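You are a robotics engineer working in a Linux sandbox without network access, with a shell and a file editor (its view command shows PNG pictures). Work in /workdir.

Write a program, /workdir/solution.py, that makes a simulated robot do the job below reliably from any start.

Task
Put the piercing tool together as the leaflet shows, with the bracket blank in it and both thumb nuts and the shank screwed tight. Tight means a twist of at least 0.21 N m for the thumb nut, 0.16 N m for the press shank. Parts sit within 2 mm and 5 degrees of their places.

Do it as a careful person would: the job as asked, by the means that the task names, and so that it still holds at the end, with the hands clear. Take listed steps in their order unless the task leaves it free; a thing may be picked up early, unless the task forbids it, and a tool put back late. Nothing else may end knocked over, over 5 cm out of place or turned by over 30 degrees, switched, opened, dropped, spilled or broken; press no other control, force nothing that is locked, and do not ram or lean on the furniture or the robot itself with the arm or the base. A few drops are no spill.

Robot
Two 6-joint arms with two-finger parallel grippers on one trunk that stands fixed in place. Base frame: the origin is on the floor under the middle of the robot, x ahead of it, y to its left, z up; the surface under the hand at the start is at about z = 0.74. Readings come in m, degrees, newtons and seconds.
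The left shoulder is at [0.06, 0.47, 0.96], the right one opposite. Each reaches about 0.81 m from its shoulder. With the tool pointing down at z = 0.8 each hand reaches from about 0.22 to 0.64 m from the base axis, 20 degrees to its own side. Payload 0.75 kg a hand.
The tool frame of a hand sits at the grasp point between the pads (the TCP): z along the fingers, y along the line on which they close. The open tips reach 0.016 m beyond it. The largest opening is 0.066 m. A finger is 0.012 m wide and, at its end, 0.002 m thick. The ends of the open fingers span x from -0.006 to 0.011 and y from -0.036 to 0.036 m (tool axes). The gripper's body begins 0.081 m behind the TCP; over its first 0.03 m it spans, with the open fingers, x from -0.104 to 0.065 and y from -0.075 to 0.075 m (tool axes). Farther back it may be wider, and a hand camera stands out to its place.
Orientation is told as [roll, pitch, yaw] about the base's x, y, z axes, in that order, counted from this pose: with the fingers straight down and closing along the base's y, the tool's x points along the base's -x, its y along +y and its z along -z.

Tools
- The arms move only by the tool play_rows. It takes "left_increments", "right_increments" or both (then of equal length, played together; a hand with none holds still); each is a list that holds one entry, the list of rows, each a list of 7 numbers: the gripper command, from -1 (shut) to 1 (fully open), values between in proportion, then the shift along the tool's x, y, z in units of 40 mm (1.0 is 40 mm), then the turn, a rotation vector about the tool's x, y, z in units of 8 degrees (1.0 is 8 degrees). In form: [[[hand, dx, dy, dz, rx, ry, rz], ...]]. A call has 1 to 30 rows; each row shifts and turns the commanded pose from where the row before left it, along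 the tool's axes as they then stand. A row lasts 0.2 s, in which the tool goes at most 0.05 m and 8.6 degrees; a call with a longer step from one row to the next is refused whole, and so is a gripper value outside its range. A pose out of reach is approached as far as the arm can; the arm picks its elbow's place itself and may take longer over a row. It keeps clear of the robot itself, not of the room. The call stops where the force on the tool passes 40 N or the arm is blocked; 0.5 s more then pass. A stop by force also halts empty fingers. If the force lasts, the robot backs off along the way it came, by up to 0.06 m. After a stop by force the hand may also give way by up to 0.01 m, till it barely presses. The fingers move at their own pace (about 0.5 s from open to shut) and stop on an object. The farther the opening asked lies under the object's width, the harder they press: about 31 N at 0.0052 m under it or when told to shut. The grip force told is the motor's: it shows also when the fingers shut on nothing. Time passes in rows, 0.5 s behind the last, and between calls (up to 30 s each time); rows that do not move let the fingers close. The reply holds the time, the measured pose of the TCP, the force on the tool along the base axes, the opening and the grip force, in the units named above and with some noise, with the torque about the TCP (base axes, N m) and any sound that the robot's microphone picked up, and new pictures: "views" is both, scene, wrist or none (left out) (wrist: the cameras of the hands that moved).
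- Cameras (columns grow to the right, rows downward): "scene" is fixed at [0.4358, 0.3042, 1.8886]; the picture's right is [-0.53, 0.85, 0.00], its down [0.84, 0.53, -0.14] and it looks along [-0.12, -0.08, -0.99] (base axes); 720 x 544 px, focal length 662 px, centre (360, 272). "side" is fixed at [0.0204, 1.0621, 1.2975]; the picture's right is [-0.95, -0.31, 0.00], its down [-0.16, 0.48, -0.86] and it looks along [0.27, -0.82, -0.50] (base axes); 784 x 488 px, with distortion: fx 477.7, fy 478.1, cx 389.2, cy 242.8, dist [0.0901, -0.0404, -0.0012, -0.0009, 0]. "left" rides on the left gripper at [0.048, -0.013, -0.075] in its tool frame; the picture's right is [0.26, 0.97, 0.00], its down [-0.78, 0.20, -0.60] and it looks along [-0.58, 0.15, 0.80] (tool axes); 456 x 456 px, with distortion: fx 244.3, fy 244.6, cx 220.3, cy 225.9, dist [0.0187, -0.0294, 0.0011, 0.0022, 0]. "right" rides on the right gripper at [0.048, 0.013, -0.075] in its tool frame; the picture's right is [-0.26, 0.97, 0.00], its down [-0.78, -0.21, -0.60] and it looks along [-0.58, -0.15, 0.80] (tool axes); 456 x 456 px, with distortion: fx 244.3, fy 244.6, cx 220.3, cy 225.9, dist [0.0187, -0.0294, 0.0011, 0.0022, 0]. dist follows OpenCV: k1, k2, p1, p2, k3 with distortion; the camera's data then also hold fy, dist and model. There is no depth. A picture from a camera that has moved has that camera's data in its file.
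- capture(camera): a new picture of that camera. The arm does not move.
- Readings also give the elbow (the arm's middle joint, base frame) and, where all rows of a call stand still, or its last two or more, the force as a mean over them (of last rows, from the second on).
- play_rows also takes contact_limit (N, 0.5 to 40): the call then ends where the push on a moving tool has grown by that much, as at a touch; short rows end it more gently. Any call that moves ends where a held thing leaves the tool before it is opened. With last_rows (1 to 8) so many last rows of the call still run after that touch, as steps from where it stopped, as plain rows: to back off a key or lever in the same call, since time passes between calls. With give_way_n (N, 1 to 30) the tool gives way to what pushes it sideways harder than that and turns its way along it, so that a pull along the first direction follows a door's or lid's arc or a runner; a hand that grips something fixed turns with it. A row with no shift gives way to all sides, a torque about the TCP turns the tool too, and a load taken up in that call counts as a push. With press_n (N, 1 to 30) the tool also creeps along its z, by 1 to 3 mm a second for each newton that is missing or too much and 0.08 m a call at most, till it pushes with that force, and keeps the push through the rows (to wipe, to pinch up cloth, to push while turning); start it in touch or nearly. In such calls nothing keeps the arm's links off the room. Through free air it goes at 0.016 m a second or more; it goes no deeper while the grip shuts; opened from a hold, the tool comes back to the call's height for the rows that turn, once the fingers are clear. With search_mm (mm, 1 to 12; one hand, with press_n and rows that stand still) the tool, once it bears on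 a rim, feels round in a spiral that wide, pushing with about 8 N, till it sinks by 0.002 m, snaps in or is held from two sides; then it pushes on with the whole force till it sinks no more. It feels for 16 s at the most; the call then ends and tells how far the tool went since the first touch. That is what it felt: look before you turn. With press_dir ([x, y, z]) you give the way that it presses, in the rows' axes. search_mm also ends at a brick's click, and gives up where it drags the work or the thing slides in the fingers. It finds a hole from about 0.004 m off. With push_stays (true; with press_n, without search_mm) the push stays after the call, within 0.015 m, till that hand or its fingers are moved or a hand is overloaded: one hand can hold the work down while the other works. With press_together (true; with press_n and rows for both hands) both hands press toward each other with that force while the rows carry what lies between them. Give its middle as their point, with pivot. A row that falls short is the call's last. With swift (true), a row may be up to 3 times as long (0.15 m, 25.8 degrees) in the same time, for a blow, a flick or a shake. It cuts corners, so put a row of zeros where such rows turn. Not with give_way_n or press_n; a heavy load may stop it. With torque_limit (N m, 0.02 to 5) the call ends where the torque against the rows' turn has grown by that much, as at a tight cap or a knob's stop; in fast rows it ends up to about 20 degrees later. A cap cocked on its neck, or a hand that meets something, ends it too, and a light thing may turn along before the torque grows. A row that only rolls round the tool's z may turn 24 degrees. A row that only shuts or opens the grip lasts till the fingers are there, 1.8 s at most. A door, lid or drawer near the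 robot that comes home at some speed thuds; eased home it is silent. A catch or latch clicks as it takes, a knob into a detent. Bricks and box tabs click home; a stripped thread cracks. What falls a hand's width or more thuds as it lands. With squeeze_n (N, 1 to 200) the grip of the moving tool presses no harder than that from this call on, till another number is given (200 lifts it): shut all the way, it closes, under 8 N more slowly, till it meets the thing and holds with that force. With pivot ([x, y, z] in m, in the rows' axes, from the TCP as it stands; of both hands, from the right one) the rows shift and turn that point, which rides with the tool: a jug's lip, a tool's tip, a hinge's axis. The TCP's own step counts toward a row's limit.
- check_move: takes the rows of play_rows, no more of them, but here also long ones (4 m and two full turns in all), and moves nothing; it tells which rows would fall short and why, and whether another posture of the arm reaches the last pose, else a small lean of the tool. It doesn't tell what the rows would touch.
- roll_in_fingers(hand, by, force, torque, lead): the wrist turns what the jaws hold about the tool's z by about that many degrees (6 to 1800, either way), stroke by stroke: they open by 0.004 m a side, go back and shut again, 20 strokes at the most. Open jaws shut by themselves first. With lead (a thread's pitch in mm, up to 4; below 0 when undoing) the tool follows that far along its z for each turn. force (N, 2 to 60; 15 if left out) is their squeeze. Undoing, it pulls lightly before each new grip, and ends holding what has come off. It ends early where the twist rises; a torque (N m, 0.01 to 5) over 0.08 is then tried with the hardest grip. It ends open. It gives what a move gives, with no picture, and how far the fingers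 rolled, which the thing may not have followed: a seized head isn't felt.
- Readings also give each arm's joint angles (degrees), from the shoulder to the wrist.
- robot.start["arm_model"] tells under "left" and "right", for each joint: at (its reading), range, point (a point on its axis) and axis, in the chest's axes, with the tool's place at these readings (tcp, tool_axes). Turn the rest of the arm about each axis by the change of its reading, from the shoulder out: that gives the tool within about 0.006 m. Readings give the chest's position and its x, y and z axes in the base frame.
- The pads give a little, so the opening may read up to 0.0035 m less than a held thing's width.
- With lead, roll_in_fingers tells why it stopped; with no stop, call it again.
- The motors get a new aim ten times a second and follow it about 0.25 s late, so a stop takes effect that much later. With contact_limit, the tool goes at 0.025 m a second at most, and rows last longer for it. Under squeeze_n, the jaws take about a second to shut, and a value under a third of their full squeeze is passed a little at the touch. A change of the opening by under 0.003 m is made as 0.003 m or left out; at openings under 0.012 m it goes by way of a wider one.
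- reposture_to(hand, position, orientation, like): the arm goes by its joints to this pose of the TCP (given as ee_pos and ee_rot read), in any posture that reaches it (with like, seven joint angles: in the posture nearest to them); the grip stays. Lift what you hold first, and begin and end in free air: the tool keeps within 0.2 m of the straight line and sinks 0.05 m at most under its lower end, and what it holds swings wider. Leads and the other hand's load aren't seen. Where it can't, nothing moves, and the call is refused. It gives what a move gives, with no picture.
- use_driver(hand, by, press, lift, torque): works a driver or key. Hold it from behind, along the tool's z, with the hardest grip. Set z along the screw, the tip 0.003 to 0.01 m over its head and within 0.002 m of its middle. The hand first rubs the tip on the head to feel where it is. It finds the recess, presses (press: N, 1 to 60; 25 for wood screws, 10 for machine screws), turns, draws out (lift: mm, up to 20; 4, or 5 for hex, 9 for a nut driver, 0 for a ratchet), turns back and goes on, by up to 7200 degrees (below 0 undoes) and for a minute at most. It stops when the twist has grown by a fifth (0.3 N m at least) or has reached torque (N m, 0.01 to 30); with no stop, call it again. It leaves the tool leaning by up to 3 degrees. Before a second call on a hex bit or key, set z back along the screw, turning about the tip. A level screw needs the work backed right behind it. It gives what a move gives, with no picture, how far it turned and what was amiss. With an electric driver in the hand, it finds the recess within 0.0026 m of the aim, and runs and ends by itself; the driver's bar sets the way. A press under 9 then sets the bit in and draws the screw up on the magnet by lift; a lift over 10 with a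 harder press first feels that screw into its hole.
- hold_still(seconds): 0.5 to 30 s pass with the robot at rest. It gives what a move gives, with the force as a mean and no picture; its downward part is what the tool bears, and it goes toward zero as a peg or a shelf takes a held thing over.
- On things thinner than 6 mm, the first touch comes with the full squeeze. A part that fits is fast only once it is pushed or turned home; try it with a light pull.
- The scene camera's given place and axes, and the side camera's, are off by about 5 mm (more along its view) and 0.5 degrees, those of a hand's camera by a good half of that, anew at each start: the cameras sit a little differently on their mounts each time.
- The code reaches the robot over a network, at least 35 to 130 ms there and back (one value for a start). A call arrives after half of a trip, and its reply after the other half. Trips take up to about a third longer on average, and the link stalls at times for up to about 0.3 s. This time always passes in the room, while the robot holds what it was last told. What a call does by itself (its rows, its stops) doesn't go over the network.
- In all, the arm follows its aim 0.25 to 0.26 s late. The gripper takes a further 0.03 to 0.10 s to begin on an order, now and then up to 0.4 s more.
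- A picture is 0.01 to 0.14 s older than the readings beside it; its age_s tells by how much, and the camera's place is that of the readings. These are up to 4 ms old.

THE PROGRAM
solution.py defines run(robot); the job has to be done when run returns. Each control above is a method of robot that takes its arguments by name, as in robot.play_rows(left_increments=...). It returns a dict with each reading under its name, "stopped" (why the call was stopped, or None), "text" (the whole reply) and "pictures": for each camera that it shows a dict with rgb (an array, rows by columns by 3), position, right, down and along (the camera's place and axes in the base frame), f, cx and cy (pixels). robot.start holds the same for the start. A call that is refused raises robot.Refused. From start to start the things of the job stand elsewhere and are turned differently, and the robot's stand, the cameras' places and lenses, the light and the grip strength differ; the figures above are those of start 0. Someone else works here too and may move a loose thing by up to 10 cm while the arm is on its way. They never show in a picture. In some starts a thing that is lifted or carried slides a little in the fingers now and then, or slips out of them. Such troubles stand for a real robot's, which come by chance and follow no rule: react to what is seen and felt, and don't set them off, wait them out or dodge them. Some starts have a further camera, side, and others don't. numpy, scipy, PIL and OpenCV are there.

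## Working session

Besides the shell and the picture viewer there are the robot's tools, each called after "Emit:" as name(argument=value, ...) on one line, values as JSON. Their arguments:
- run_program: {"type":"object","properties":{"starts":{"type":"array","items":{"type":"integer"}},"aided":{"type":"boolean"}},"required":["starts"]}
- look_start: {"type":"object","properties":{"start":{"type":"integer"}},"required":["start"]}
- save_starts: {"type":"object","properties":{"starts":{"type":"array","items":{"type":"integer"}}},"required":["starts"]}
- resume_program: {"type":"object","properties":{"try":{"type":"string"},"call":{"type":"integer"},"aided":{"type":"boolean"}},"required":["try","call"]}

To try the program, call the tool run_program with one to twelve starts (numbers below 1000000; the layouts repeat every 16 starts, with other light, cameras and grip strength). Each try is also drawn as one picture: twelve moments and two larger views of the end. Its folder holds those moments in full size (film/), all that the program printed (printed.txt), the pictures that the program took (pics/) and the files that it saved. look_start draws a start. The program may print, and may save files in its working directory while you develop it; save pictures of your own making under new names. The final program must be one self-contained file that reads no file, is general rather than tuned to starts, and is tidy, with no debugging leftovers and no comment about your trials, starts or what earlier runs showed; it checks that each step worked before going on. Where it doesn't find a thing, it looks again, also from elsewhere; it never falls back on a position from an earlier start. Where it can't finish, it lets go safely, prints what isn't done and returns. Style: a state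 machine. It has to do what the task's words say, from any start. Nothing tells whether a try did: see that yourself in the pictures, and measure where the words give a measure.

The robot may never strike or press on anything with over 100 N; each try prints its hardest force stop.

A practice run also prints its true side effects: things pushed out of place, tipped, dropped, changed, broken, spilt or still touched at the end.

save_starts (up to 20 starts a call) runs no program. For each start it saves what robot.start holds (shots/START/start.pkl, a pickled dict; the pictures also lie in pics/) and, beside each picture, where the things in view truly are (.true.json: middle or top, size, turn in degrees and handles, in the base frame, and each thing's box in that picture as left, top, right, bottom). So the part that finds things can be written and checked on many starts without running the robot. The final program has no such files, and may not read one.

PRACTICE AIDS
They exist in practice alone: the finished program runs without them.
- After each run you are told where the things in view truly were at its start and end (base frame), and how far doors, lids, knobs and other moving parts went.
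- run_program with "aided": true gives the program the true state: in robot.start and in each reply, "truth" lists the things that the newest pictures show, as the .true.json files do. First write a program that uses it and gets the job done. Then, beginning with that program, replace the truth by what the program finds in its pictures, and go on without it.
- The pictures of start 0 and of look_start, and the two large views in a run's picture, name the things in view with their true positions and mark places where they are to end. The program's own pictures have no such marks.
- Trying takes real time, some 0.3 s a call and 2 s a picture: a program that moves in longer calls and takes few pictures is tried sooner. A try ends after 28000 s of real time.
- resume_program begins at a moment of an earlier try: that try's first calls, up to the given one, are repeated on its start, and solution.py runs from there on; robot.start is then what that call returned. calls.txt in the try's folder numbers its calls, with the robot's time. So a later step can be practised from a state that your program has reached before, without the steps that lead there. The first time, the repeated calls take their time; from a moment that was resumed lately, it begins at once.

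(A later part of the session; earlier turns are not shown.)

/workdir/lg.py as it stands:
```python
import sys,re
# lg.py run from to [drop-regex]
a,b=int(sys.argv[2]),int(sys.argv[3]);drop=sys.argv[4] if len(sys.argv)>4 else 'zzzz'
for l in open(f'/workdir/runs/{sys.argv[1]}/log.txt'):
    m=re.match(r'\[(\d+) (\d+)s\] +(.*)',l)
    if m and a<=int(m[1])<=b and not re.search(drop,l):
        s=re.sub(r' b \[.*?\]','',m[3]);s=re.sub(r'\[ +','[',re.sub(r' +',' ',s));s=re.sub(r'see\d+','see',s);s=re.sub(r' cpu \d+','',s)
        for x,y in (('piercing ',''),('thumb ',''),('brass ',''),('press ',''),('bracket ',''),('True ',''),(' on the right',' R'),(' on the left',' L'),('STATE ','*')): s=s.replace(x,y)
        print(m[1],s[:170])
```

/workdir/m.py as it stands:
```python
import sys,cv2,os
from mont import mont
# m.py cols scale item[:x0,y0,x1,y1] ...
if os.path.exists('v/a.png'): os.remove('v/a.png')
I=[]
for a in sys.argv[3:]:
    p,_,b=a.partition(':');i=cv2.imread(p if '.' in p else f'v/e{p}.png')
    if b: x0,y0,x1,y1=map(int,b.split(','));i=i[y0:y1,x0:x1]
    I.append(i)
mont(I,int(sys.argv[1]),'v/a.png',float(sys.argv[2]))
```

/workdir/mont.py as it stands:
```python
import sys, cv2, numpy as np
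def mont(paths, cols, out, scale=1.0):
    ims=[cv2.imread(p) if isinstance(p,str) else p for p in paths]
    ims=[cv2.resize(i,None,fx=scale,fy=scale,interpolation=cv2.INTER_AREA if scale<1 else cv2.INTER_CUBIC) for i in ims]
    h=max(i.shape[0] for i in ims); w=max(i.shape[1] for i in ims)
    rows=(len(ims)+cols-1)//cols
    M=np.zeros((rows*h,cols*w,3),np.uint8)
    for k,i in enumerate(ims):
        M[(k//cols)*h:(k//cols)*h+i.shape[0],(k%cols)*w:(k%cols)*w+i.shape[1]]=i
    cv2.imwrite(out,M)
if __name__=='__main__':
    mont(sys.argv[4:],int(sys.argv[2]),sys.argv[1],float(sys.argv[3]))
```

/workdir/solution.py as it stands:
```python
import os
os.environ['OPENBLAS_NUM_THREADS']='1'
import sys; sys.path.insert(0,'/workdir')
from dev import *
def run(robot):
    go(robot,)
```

```bash
cd /workdir && python m.py 4 1 runs/026_start16/w/o82.jpg:300,250,600,550 runs/026_start16/w/o85.jpg:300,250,600,550 runs/026_start18/w/o94.jpg:300,250,600,550 runs/026_start18/w/o98.jpg:300,250,600,550 runs/026_start18/w/o155.jpg:300,250,600,550 runs/026_start18/w/o163.jpg:300,250,600,550 runs/026_start18/w/o195.jpg:300,250,600,550 runs/026_start18/w/o197.jpg:300,250,600,550 2>&1 | tail -1; ls runs/026_start18/w | grep -E '^o(1[5-9][0-9]|2[0-3][0-9])' | tr '\n' ' '; python lg.py 026_start18 124 130 'see (base|die pl)' | cut -c1-250;  python lg.py 026_start18 155 163 'see (base|die pl)'; python lg.py 026_start18 196 222 'see (base|die pl)'
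```

```text
o151.jpg o155.jpg o157.jpg o163.jpg o168.jpg o180.jpg o184.jpg o191.jpg o195.jpg o197.jpg o203.jpg o209.jpg o222.jpg o224.jpg o230.jpg o236.jpg 124 grip r 0.0 -> 14.3 32.8 
124 *lift die bush R
125 move r 15.8 off [-0.8 -0.1 -0.1 0. 0.2 0.3] F [0.2 0.9 -3.1] 
126 see die bush 0.87 n157 d0.9 [-0.7 -0.2 -0.4 -0.5 -0.7 -0.1]
126 *bring die bush R
127 move r 262.4 off [2.2 0.4 6. 0.3 -0.2 -0.2] F [2.1 2.3 2. ] 
127 *line_up die bush R
128 see base 0.91 n1250 d1.7 [0.8 -0.8 1.1 0. -0.2 -0. ]
128 see die plate 0.76 n2259 d2.1 [0. -0.1 -0. -0.3 -0.1 0.1]
128 see die bush 0.88 n158 d1.0 JUMP [1.4 -0.1 -0.6 0.5 5.2 0.1]
129 move r 9.4 off [3.4 -4.6 0.5 0.5 -0.5 -0.4] F [-2. -3.9 -0.8] the right arm fell
129 PRINT Trouble: the right arm fell short
129 *recover die bush R
155 see die bush 0.85 n165 d1.0 [-0.5 -0.3 -0.3 -0.4 0.4 -0.1]
155 *bring die bush R
156 move r 268.4 off [1.4 -3.3 0.4 -0. 0.2 -0.4] F [1.2 0.1 0.8] 
156 *line_up die bush R
157 see base 0.91 n1270 d1.3 [0.5 -0.5 0.9 0.1 -0.1 -0. ]
157 see die plate 0.76 n2096 d0.6 [0. 0.1 0.1 -0.1 -0. -0. ]
157 see die bush 0.82 n151 d2.2 JUMP [-3.6 -0.2 1.1 -0.6 -10.6 -0.5]
158 move r 5.9 off [4.2 -0.3 2.4 -0.2 -0.6 -0. ] F [7.4 5. -0.8] 
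159 move r 4.9 off [3.6 -2.8 0.6 0.1 -0.5 -0.3] F [8.2 3.7 0.9] 
160 move r 4.8 off [3.7 -3.1 0.2 0.1 -0.2 -0.2] F [5.9 1. -0.1] 
161 move r 4.9 off [3.9 -3. 0.1 0. -0.3 -0.5] F [6.5 1. -0.2] 
162 move r 4.9 off [3.5 -3.3 0.4 -0.1 -0.2 -0.3] F [3.4 -2.4 -3.3] 
163 see base 0.91 n1188 d1.4 [0.5 0.7 0.2 0.1 -0.1 0.1]
163 see die plate 0.75 n2250 d1.1 [0.1 0.2 0. 0.1 -0.1 -0. ]
163 see die bush 0.87 n143 d1.4 JUMP [-1.2 -0.3 0.2 0.3 -4.3 0.1]
163 PRINT Trouble: the die bush has turned in the fingers
163 *recover die bush R
196 move r 202.2 off [1.5 -1.8 0.2 -0.1 -0. -0.4] F [0.5 0.8 0. ] 
196 *line_up die bush R
197 see base 0.91 n1263 d1.0 [0.3 -0.4 0.5 -0. -0.2 -0. ]
197 see die plate 0.76 n2138 d0.5 [-0. -0.1 0. -0. -0. 0. ]
197 see die bush 0.80 n158 d0.5 [-0. -0. 0.3 -0.3 0.8 -0.1]
198 move r 4.0 off [2.3 -1.5 -1.8 0.2 -0.1 -0.1] F [3.3 1.7 0.2] 
199 move r 3.2 off [2.4 -0.3 2.1 0. -0.5 0.1] F [2.2 -0.2 -0.7] 
200 move r 3.2 off [1.8 -1.4 -1. 0. -0.2 -0.1] F [-2.4 -4.7 -0.8] 
201 move r 2.6 off [2.3 -0.4 2.7 -0. -0.1 -0.1] F [1.2 -0.9 -0.7] 
202 move r 3.5 off [1.8 -0.8 -0.6 0.1 -0.2 -0.1] F [-0.1 -3.7 -0.8] 
203 see base 0.91 n1236 d0.6 [-0.3 -0.1 0.1 -0. 0. 0. ]
203 see die plate 0.73 n2158 d0.8 [-0.1 -0.1 0.1 -0.1 -0. 0. ]
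203 see die bush 0.88 n118 d2.2 JUMP [-3.4 -0.3 1.3 -0.3 -10.2 -0.5]
204 move r 5.5 off [3.9 3.2 0.7 0.1 -1.6 0.7] F [25.6 19.9 -8.8] 
205 move r 5.1 off [3.9 -6. 1.3 0. 0.1 -0.7] F [11.4 5.7 -3. ] 
206 move r 7.3 off [4.2 -7.3 -1.2 -0.2 0.3 -1. ] F [11.7 3. 0.5] 
207 move r 8.4 off [4.3 -7.1 -1. -0.5 0.3 -1. ] F [7.8 0.6 0. ] 
208 move r 8.4 off [3.9 -7.2 -1.2 -0.1 0.1 -0.8] F [-0.8 -6.7 1.1] 
209 see base 0.91 n1282 d1.5 [0.8 0.8 0.2 0.1 -0.1 -0. ]
209 see die plate 0.77 n2087 d2.9 [0.1 1.3 -0. 0.1 -0. -0. ]
209 see die bush 0.83 n141 d1.2 [1.1 0.3 -1.8 -0.4 0.3 -0.1]
210 move r 9.0 off [3.5 -4.2 0.6 0.1 0.2 -0.2] F [-2.8 -7. 1. ] 
211 move r 5.5 off [3.3 -4.3 0.1 -0. 0.1 -0.2] F [3.4 -1.7 -1.3] 
212 move r 5.4 off [3.5 -4.2 0.1 0.1 0.1 -0.5] F [5.1 -0.6 -2.1] 
213 move r 5.4 off [3.7 -3.6 -0.3 0.1 -0.1 -0.6] F [7.5 0.8 0.4] 
214 move r 5.1 off [3.7 -3.5 0. -0. -0.1 -0.6] F [4.9 -0.2 -2.1] 
214 *insert die bush R
215 move r 6.0 off [3.8 -2.7 2.9 -0. -0.2 -0.4] F [4.5 -1.8 1.1] 
216 move r 7.5 off [4. -2.4 3.9 0.2 -0.4 -0.5] F [0.9 -3.3 1.9] 
217 move r 7.3 off [4.2 -1.4 4.1 0.3 -0.5 -0.5] F [3.8 -2.2 2.5] 
218 move r 7.2 off [4.2 -1.5 3.7 0.1 -0.4 -0.3] F [8. 2.1 0.1] 
219 move r 6.9 off [4.1 -1.6 5.2 0.3 -0.4 -0.4] F [0.6 -3.3 2.8] 
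220 move r 8.0 off [4.2 -1.4 6.6 0.3 -0.3 -0.4] F [1.6 -3.3 5.1] 
221 move r 9.2 off [4.6 -0.8 8. 0.7 -0.6 -0.5] F [5.4 -0.7 8.1] 
222 see die bush 0.82 n125 d1.0 JUMP [1.8 0.1 -0.1 -0.1 6.8 -0.1]
222 *back_off die bush R
222 touch die bush -1.6
```

```bash
cd /workdir && wc -l src/*.py && cat build.py mk.py && cat src/s80_job.py
```

```text
   113 src/s10_geometry.py
   115 src/s20_shape.py
   105 src/s25_parts.py
   124 src/s27_kinds.py
    82 src/s30_picture.py
    89 src/s35_fit.py
    82 src/s40_kinematics.py
    17 src/s42_body.py
    88 src/s44_belief.py
   146 src/s45_arm.py
    85 src/s47_hand.py
   199 src/s50_table.py
    83 src/s55_clear.py
   219 src/s60_bench.py
   230 src/s65_plan.py
   179 src/s70_moves.py
   530 src/s80_job.py
  2486 total
import glob,sys
def build(out,pat='/workdir/src/s*.py',extra=''):
    s=''.join(open(f).read() for f in sorted(glob.glob(pat)))
    open(out,'w').write(s.rstrip()+'\n'+extra)
if __name__=='__main__': build('/workdir/core.py')
import sys,build
build.build('/workdir/core.py')
open('/workdir/solution.py','w').write("import os\nos.environ['OPENBLAS_NUM_THREADS']='1'\nimport sys; sys.path.insert(0,'/workdir')\nfrom dev import *\n"+(sys.argv[2]+'\n' if len(sys.argv)>2 else '')+"def run(robot):\n    go(robot,"+(sys.argv[1] if len(sys.argv)>1 else '')+")\n")
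# ------------------------------------------------------------------ the job

PLATE_PLAY = spread_of(np.array([0.25, 0.25, 0]), np.array([0, 0, 0.2]))
SLIP = spread_of(np.array([2.5, 0.1, 3]), np.array([0.5, 7, 0.5]))
STIFF, TWIST_MARGIN = 0.15, 0.075  # N m: more than a free thread reads; the wrist's friction and the reading's noise
MOST_TRIES, MOST_MISSES, MOST_STROKES, MOST_STIFF_STROKES, MOST_EARLY_CARRIES = 14, 12, 80, 12, 10


class Job:
    """The state machine: each state is a method that returns the next state, or None at the end."""

    def __init__(self, robot):
        self.bench = Bench(robot)
        self.steps = list(STEPS)
        self.ready = self.giving_up = False
        self.leg = self.spin = self.shift = self.angle = None
        self.early_carries = 0
        self.begin_step()

    def begin_step(self):
        self.tries = self.searches = self.strokes = self.stiff_strokes = self.pulls = 0
        self.failures, self.misses = [], []
        self.placed = None

    def advance(self, state):
        try:
            return state()
        except (Trouble, self.bench.robot.Refused) as trouble:
            print("Trouble:", trouble)
            self.tries += 1
            if state in (self.pick, self.set_down):
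                self.failures.append(self.leg.tool)
            return self.recover if self.tries < MOST_TRIES + 4 else self.report

    # ---- looking around

    def clear_view(self):
        for hand in self.bench.hands:
            park(self.bench, hand)
        return self.bench.look_from_above()

    def look_at(self, hand, point, distance, shunned=(), slant=0.0):
        """Takes the hand's camera to a view of the point, the other hand out of the way; None if it cannot get there."""
        T = viewpoint(self.bench, hand, point, distance, shunned, slant)
        if T is None:
            return None
        for other in self.bench.hands:
            if other is not hand:
                park(self.bench, other)
        travel(self.bench, hand, T)
        return self.bench.look(hand)

    def sweep(self, distance, sought=None):
        """Looks with the hands' cameras at the parts of the table that count as unseen, till the sought kind turns up."""
        bench, tried, close = self.bench, np.zeros(MAP_SIZE, bool), distance < 0.3
        for _ in range(14):
            unseen = bench.unseen & ~tried & (cv2.dilate(bench.top.astype(np.uint8), disc(30 * MM)) > 0)
            for kind, margin in ((BASE, 10 * MM), (LEAFLET, 15 * MM)):
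                if bench.first(kind):
                    unseen &= ~footprint(bench.first(kind), margin if close else 45 * MM)
            unseen = cv2.morphologyEx(unseen.astype(np.uint8), cv2.MORPH_OPEN, disc(10 * MM))
            area = unseen * cv2.GaussianBlur(unseen.astype(np.float32), (0, 0), 30) * (2 * np.pi * (30 * CELL) ** 2)
            if area.max() < (0.0002 if close else 0.002) or (sought and any(thing.kind is sought for thing in bench.things if thing.parent is bench.room)):
                break
            point = MAP_POINTS[np.unravel_index(area.argmax(), MAP_SIZE)].astype(float)
            tried |= np.linalg.norm(MAP_POINTS - point, axis=2) < 60 * MM
            view = self.look_at(bench.hands[0 if point[1] > 0 else 1], point, distance)
            if view:
                if bench.first(BASE):
                    view.observe(bench.first(BASE))
                bench.survey(view)

    def take_stock(self):
        """Finds the base and the leaflet, learns the errors of arms and cameras on them, then finds the parts."""
        bench = self.bench
        view = self.clear_view()
        bench.survey(view)
        if bench.first(BASE) and not view.observe(bench.first(BASE)) and self.tries == 0:
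            bench.forget(bench.first(BASE))
        for kind in (LEAFLET, BASE):
            if not bench.first(kind):
                bench.unseen = WORK_AREA.copy()
                self.sweep(0.4, kind)
        base, sights = bench.first(BASE), 0
        if base is None:
            raise Trouble("the base is not in sight")
        for hand in reversed(bench.hands):
            poses = []
            for distance in (0.3, 0.26, 0.22):
                view = self.look_at(hand, base.middle, distance, poses)
                if view:
                    poses.append(hand.pose)
                    view.observe_fingers()
                    sights += bool(view.observe(base))
                    if bench.first(LEAFLET):
                        view.observe(bench.first(LEAFLET))
        if sights < 2:
            bench.forget(base)
            raise Trouble("the base is not where it seemed to be")
        view = self.clear_view()
        view.observe(base)
        for thing in bench.loose():
            bench.forget(thing)
        bench.survey(view)
        self.sweep(0.3)
        if any(self.surplus(step.kind) < 0 for step in self.steps if step.kind not in TWINS):
            self.look_again([thing for thing in bench.loose() if self.surplus(thing.kind) > 0 and thing.kind.shape.radius < 40 * MM], 0.22)
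        self.ready = True
        return self.choose

    def surplus(self, kind):
        """How many more of the kind are thought to lie on the table than are still needed."""
        return sum(thing.kind is kind for thing in self.bench.loose()) - sum(step.kind is kind for step in self.steps)

    def look_again(self, doubtful, distance, sought=None):
        """Looks from near by at the doubtful things, and at whatever was odd or hidden."""
        bench = self.bench
        odd = cv2.morphologyEx(bench.strange.astype(np.uint8), cv2.MORPH_OPEN, disc(2 * MM))
        bench.unseen |= WORK_AREA & (cv2.dilate(odd, disc(25 * MM)) > 0)
        for thing in doubtful:
            bench.unseen |= footprint(thing, 25 * MM)
            bench.forget(thing)
        self.sweep(distance, sought)

    def search(self):
        """Looks for a missing part: first among the spare things, then among all that it may be taken for, then everywhere."""
        bench, kind = self.bench, self.steps[0].kind
        self.searches += 1
        if self.searches > 4:
            return self.give_up
        doubtful = [thing for thing in bench.loose() if not thing.examined and thing.kind.shape.radius < 2.5 * kind.shape.radius]
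        spare = [thing for thing in doubtful if self.surplus(thing.kind) > 0]
        for thing in spare:
            if TWINS.get(thing.kind) is kind:
                thing.kind, thing.rest = kind, kind.rests[0]
                return self.choose
        if self.searches > 2:
            bench.unseen = WORK_AREA.copy()
        again = [thing for thing in bench.loose() if thing.kind is kind or thing in (spare if self.searches == 1 else doubtful)]
        self.look_again(again, (0.22, 0.2, 0.29, 0.24)[self.searches - 1], kind)
        return self.choose

    # ---- getting a part

    def choose(self):
        if not self.steps:
            return self.finish
        bench, step = self.bench, self.steps[0]
        if self.tries >= MOST_TRIES:
            return self.give_up
        bench.survey(self.clear_view())
        self.leg = self.early_leg()
        if self.leg:
            self.early_carries += 1
            return self.pick
        self.tries += 1
        legs = [Planner(bench, thing, step, self.failures).first_leg() for thing in bench.loose() if thing.kind is step.kind]
        self.leg = min(filter(None, legs), key=lambda leg: leg.cost, default=None)
        return self.pick if self.leg else self.search

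    def early_leg(self):
        """A carry that takes a later step's part out of a place where the growing tool would bar the way to it."""
        for thing in self.bench.loose() if self.early_carries < MOST_EARLY_CARRIES else []:
            due = next((k for k, step in enumerate(self.steps) if step.kind is thing.kind), 0)
            leg = due and Planner(self.bench, thing, self.steps[due], self.failures, self.steps[:due]).early_leg()
            if leg:
                return leg
        return None

    def pick(self):
        bench, leg = self.bench, self.leg
        hand, thing, grip = leg.hand, leg.thing, leg.grip
        expected, kind = leg.tool, thing.kind
        hand.set_opening(WIDEST)
        travel(bench, hand, raised(expected, LOOK_RISE))
        view = bench.look(hand)
        view.observe(bench.first(BASE))
        if not bench.examine(view, thing):
            self.failures.append(expected)
            bench.forget(thing)
            bench.survey(view)
            return self.choose
        for other in bench.loose():
            if other is not thing and length(other.middle - thing.middle) < other.kind.shape.radius + 90 * MM:
                view.observe(other)
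        if (thing.kind is not kind or length(between(expected, leg.tool)[3:]) > 30 * DEG
                or np.isinf(Planner(bench, thing, self.steps[0]).table_costs(hand.side, leg.tool[None], grip)[0])):
            return self.choose
        hand.set_opening(grip.to_take + 3 * MM * bool(leg.skew))
        glide(hand, raised(leg.tool, 20 * MM))
        settle(hand, raised(leg.tool, 20 * MM), 2 * MM)
        left = lower(hand, leg.tool, 10 * MM, 5)
        if left < 3 * MM and bench.look(hand).observe(thing):
            settle(hand, raised(leg.tool, -0.5 * MM), 1.2 * MM, 1.2 * MM)
            hand.set_opening(0)
            if hand.grips(grip.width):
                self.take_into_hand()
                return self.drag if grip is kind.ends else self.lift
        self.failures.append(leg.tool)
        hand.set_opening(grip.to_take + 3 * MM * bool(leg.skew))
        glide(hand, raised(hand.pose, LOOK_RISE))
        thing.lay(bench.room, thing.rest, thing.place, 4, 5)
        return self.choose

    def take_into_hand(self):
        """The fingers have shut: they have centred the part and laid it square to themselves."""
        leg = self.leg
        hand, thing, spot = leg.hand, leg.thing, carry(leg.grasp, leg.grip.pad)
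        local = thing.seen_from(hand)[0] @ leg.spin
        R = rot_exp(np.cross(local[:3, :3] @ leg.grasp[:3, 1], [0, 1, 0])) @ local[:3, :3]
        local = pose(R, carry(local, spot) * [1, 0, 1] - R @ spot)
        thing.put(hand, local, carried_spread(lever(local[:3, 3] - leg.grip.pad), spread_of(np.array([0.6, 0.3, 0.6]), np.array([1, 2, 1]))))
        hand.hold(thing)

    def watch_held(self, view):
        """Sees how the part now sits in the fingers."""
        thing = view.hand.held
        pivot = lever(thing.local[:3, 3] - self.leg.grip.pad)
        thing.loosen(carried_spread(pivot, spread_of(0.05, 0.15)))
        return any(view.observe(thing, carried_spread(pivot, scale * SLIP)) for scale in (1, 6))

    def drag(self):
        hand, thing = self.leg.hand, self.leg.thing
        drag_nearer(self.bench, hand, shoulder_load(hand.joints, hand.payload) - 1.5)
        thing.lay(self.bench.room, thing.rest, thing.place, 4, 5)
        self.let_go(35 * MM)
        return self.choose

    def lift(self):
        hand = self.leg.hand
        for limit in (LIFTING_LIMIT, LIFTING_LIMIT - 0.6, LIFTING_LIMIT - 1.2):
            if shoulder_load(hand.joints, hand.payload) > limit:
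                drag_nearer(self.bench, hand, limit - 0.2)
            start = hand.pose
            glide(hand, raised(start, 16 * MM), 5 * MM)
            if hand.pose[2, 3] - start[2, 3] > 7 * MM:
                break
            hand.bias = np.zeros(6)
            glide(hand, start)
        else:
            raise Trouble("the " + hand.held.kind.name + " does not come off the table")
        if not self.watch_held(self.bench.look(hand)):
            raise Trouble("the " + hand.held.kind.name + " is not seen in the fingers")
        return self.set_down if self.leg.stop else self.bring

    def let_go(self, rise):
        hand = self.leg.hand
        hand.set_opening(self.leg.grip.to_let_go)
        hand.hold(None)
        hand.rest()
        glide(hand, raised(hand.pose, rise), 8 * MM)

    def set_down(self):
        bench, leg = self.bench, self.leg
        hand, thing = leg.hand, leg.thing
        planner = Planner(bench, thing, self.steps[0])
        if np.isinf(planner.stop_pose(leg, leg.stop)[0]):
            leg.stop = planner.way_out(leg)
        goal = planner.stop_pose(leg, leg.stop)[1]

        def over_table(height):
            T = goal @ leg.hold
            return raised(T, TABLE + height - carry(T @ thing.local, thing.kind.shape.corners)[:, 2].min())

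        travel(bench, hand, over_table(15 * MM))
        view = bench.look(hand)
        view.observe(bench.first(BASE))
        self.watch_held(view)
        glide(hand, over_table(6 * MM))
        lower(hand, raised(goal @ leg.hold, -6 * MM), 4 * MM, thing.kind.weight + 3)
        thing.lay(bench.room, leg.stop[0], leg.stop[0].place_of(hand.pose @ inverse(leg.hold)), *((4, 5) if leg.pivoted else (1.5, 2)))
        self.let_go(35 * MM)
        return self.give_up if self.giving_up else self.choose

    # ---- fitting it

    @property
    def seat(self):
        return self.bench.seat_of(self.steps[0])

    def tool_over_seat(self, height):
        return raised(self.seat @ self.spin, height) @ inverse(self.leg.thing.local)

    def watch_tool(self, view):
        """Sees where the base and the larger parts on it are from here; the plates have some play."""
        base = self.bench.first(BASE)
        view.observe(base)
        for thing in self.bench.things:
            if thing.parent is base and thing is not self.placed and thing.kind in (DIE_PLATE, PUNCH_PLATE, TOP_PLATE, NUT):
                thing.loosen(PLATE_PLAY * (thing.kind is not NUT))
                view.observe(thing)

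    def bring(self):
        bench, hand, thing, step = self.bench, self.leg.hand, self.leg.thing, self.steps[0]
        costs = Planner(bench, thing, step).seat_costs(hand.side, self.leg.grip, inverse(thing.local)[None], -1 * MM)[0]
        if np.isinf(costs.min()):
            raise Trouble("the " + thing.kind.name + " cannot be brought to its seat as it is held")
        self.spin, self.misses = spins(thing.kind, True)[costs.argmin()], []
        travel(bench, hand, self.tool_over_seat(step.entry + HOVER))
        return self.line_up

    def line_up(self):
        hand, step = self.leg.hand, self.steps[0]
        if len(self.misses) >= MOST_MISSES:
            raise Trouble("the " + step.name + " does not go in")
        self.shift, sights = likeliest_hole(self.misses), 0
        for _ in range(3):
            view = self.bench.look(hand)
            self.watch_tool(view)
            sights += self.watch_held(view)
            if self.leg.pivoted:
                raise Trouble("the " + step.kind.name + " has turned in the fingers")
            goal = shifted(self.tool_over_seat(step.entry + 3 * MM), self.shift)
            near = length(miss(hand, goal)[:2]) < 2.5 * MM and length(miss(hand, goal)) < 5 * MM
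            settle(hand, goal, 0.5 * MM, 2 * MM)
            if near and sights:
                break
        if not sights:
            raise Trouble("the " + step.kind.name + " is not seen in the fingers")
        return self.insert

    def insert(self):
        """Lowers the part into its guide, and sees that it went in rather than gave way in the fingers."""
        hand, thing, step = self.leg.hand, self.leg.thing, self.steps[0]
        depth, before = min(5 * MM, step.entry - step.drop), thing.local
        left = lower(hand, shifted(self.tool_over_seat(step.entry - depth), self.shift), 3 * MM, thing.kind.weight + 4)
        self.watch_held(self.bench.look(hand))
        corners = thing.kind.shape.corners
        given = (carry(hand.pose @ thing.local, corners) - carry(hand.pose @ before, corners))[:, 2].max()
        if step.torque:
            return self.start_thread
        return self.back_off if left + max(given - 1.5 * MM, 0) >= 2 * MM or self.leg.pivoted else self.push_home

    def push_home(self):
        hand, weight, drop = self.leg.hand, self.leg.thing.kind.weight, self.steps[0].drop
        if lower(hand, self.tool_over_seat(drop + 2 * MM), 10 * MM, weight + 8) >= 2 * MM:
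            return self.back_off
        left = lower(hand, self.tool_over_seat(drop or -5 * MM), 3.5 * MM, weight + 3)
        return self.release if left < (2 if drop else 7) * MM else self.back_off

    def back_off(self):
        hand, step = self.leg.hand, self.steps[0]
        landed = -miss(hand, self.tool_over_seat(step.entry))
        if abs(landed[2]) < 3 * MM:
            self.bench.note_touch(self.leg.thing, self.bench.fitted(step.host), landed[2] + 0.5 * MM)
        self.misses.append(landed)
        glide(hand, raised(hand.pose, max(0, -landed[2]) + 5 * MM), 6 * MM)
        return self.line_up

    def leave_on_seat(self, height, off=np.zeros(6)):
        base, self.placed = self.bench.first(BASE), self.leg.thing
        spread = spread_of(np.array([0.6, 0.6, 0.15 + height / MM]), np.array([0.1, 0.1, 0.4]))
        self.placed.put(base, inverse(base.pose) @ raised(nudged(self.seat, off), height), spread)
        self.leg.hand.hold(None)

    def release(self):
        self.leave_on_seat(0)
        self.let_go(self.steps[0].entry + HOVER)
        return self.check

    # ---- screwing it down

    def tool_on_screw(self, angle):
        """The tool's pose on the part, turned clockwise about the screw's axis."""
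        return raised(self.seat @ self.spin @ pose(rot_z(-angle)), 3.5 * MM) @ self.leg.grasp

    def swing_to(self, angle):
        """Turns the hand about the screw: by the wrist alone if the tool is upright, else with the whole arm."""
        hand, start, self.angle = self.leg.hand, self.angle, angle
        if tilt_of(self.leg.grasp) < 1 * DEG:
            return hand.roll(angle - start)
        angles = np.linspace(start, angle, int(abs(angle - start) / (8 * DEG)) + 2)
        path, bias = np.array([hand.reading_at(self.tool_on_screw(angle)) for angle in angles]), hand.bias
        stopped = hand.follow(path[1:] + (hand.joints - path[0]) * (hand.grip < -0.9))
        hand.bias = bias
        return stopped

    def start_thread(self):
        """Turns the part onto its thread and tries it with a light pull, before the fingers let go of it."""
        hand, thing = self.leg.hand, self.leg.thing
        lower(hand, self.tool_over_seat(0), 3 * MM, thing.kind.weight + 3)
        landed = -miss(hand, self.tool_over_seat(self.steps[0].entry))
        self.angle = self.pulls = self.stiff_strokes = 0
        self.swing_to(min(120 * DEG, room_to_turn(self.bench, hand, self.tool_on_screw, thing)[1]))
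        if comes_up(hand, 3):
            self.misses.append(landed)
            glide(hand, raised(hand.pose, max(0, -landed[2]) + 3 * MM), 6 * MM)
            return self.line_up
        self.leave_on_seat(4 * MM)
        return self.turn

    def turn(self):
        """One stroke, in bits that get short as the twist rises; it ends before slipping fingers can creep off the part."""
        hand, grip = self.leg.hand, self.leg.grip
        needed = self.steps[0].torque + TWIST_MARGIN + 0.1 * np.sin(tilt_of(hand.pose))
        start, end, peak = self.angle, room_to_turn(self.bench, hand, self.tool_on_screw, self.placed)[1], 0.0
        while self.angle < end - 1 * DEG and peak < needed and hand.grips(grip.width + 1 * MM):
            if self.swing_to(min(end, self.angle + (8 if peak > STIFF or self.stiff_strokes else 20) * DEG)):
                break
            if hand.twist > STIFF:
                peak = max(peak, hand.twist - 0.07)
                hand.rest(3)
                peak = max(peak, hand.twist)
            if peak > STIFF:
                end = min(end, self.angle + 40 * DEG)
            elif self.angle - start > 45 * DEG:
                self.pulls = self.stiff_strokes = 0
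        self.strokes += 1
        self.stiff_strokes += peak > STIFF
        self.pulls += peak >= needed
        done = self.pulls >= 2 or self.stiff_strokes >= MOST_STIFF_STROKES or self.strokes % MOST_STROKES == 0
        slipped_off = hand.opening < grip.width - 6 * MM
        if not slipped_off:
            hand.set_opening(grip.to_take)
        if done or slipped_off:
            self.leave_screw()
            return self.check if done else self.return_to_screw
        return self.regrip

    def leave_screw(self):
        glide(self.leg.hand, raised(self.leg.hand.pose, 30 * MM), 8 * MM)

    def regrip(self):
        hand, grip = self.leg.hand, self.leg.grip
        start, end = room_to_turn(self.bench, hand, self.tool_on_screw, self.placed)
        hand.relax()
        if self.swing_to(max(start, end - 90 * DEG) if self.stiff_strokes else start):
            raise Trouble("the hand does not turn back")
        self.watch_tool(self.bench.look(hand))
        goal = self.tool_on_screw(self.angle)
        if length(miss(hand, goal)) < 9 * MM:
            settle(hand, goal, (1.2 if self.stiff_strokes else 1.8) * MM, 2.2 * MM, 8)
            hand.set_opening(0)
            if hand.grips(grip.width):
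                hand.relax()
                return self.turn
            hand.set_opening(grip.to_take)
        raise Trouble("the fingers miss the " + self.placed.kind.name)

    def return_to_screw(self):
        hand, self.angle = self.leg.hand, 0
        hand.set_opening(self.leg.grip.to_take)
        travel(self.bench, hand, raised(self.tool_on_screw(0), 30 * MM))
        self.watch_tool(self.bench.look(hand))
        settle(hand, raised(self.tool_on_screw(0), 30 * MM), 1.5 * MM, 3 * MM)
        if lower(hand, self.tool_on_screw(0), 10 * MM, 5) > 4 * MM:
            raise Trouble("the fingers land on the " + self.placed.kind.name)
        return self.regrip

    # ---- checking, recovering and ending

    def check(self):
        """Measures how the part sits; looks again from other sides before it calls that wrong."""
        bench, hand, thing, step = self.bench, self.leg.hand, self.placed, self.steps[0]
        poses, off = [], None
        for spread in (spread_of(np.array([1.2, 1.2, 2]), 2), spread_of(np.array([2, 2, 5]), 5), spread_of(np.array([4, 4, 9]), 8)):
            view = self.look_at(hand, thing.middle, 0.12 + 0.6 * thing.kind.shape.radius, poses, 45 * DEG)
            if view:
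                poses.append(hand.pose)
                self.watch_tool(view)
                if view.observe(thing, spread):
                    off = between(self.seat, thing.pose)
                    if length(off[:2]) < 2 * MM and off[2] < 2.2 * MM and tilt_of(thing.pose) < 4 * DEG:
                        if step.torque and self.pulls < 2:
                            break
                        self.leave_on_seat(0, off * [1, 1, 0, 0, 0, not thing.kind.round])
                        self.steps.pop(0)
                        self.begin_step()
                        return self.choose
        self.tries += 1
        if off is not None and step.torque and length(off[:2]) < 2.5 * MM and self.tries <= MOST_TRIES:
            self.pulls, self.stiff_strokes = min(self.pulls, 1), min(self.stiff_strokes, 1)
            return self.return_to_screw
        if off is not None:
            thing.attach(bench.room)
            thing.rest, thing.examined = thing.kind.rests[0], True
        else:
            bench.forget(thing)
        self.placed = None
        return self.choose

    def recover(self):
        """Gets the hands into free air, and a part that is still held back onto the table."""
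        bench = self.bench
        for hand in bench.hands:
            hand.rest()
            thing = hand.held
            if thing and hand.opening < self.leg.grip.width - 5 * MM:
                if self.leg.stop is None and length((thing.pose - self.seat)[:2, 3]) < 8 * MM:
                    self.leave_on_seat(0)
                else:
                    bench.forget(thing)
                    hand.hold(None)
            if not hand.held and hand.grip < 0 and self.leg:
                hand.set_opening(self.leg.grip.to_let_go)
            Route(bench, hand).rise()
            if hand.held:
                self.leg.stop = Planner(bench, thing, self.steps[0], self.failures).way_out(self.leg)
                return self.set_down
        if self.giving_up or self.tries > MOST_TRIES:
            return self.give_up
        return self.check if self.placed else self.choose if self.ready else self.take_stock

    def give_up(self):
        self.giving_up = True
        return self.recover if any(hand.held for hand in self.bench.hands) else self.finish

    def finish(self):
        for hand in self.bench.hands:
            park(self.bench, hand)
        return self.report

    def report(self):
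        if self.steps:
            print("Not done:", ", ".join(step.name for step in self.steps))
        else:
            print("The piercing tool is together, with the nuts and the shank tight.")


def footprint(thing, margin):
    mask = np.zeros(MAP_SIZE, np.uint8)
    fill_hull(mask, (carry(thing.pose, thing.kind.shape.corners)[:, :2] - MAP_CORNER) / CELL)
    return cv2.dilate(mask, disc(margin)) > 0


def run(robot):
    job = Job(robot)
    state = job.take_stock
    while state:
        state = job.advance(state)
```

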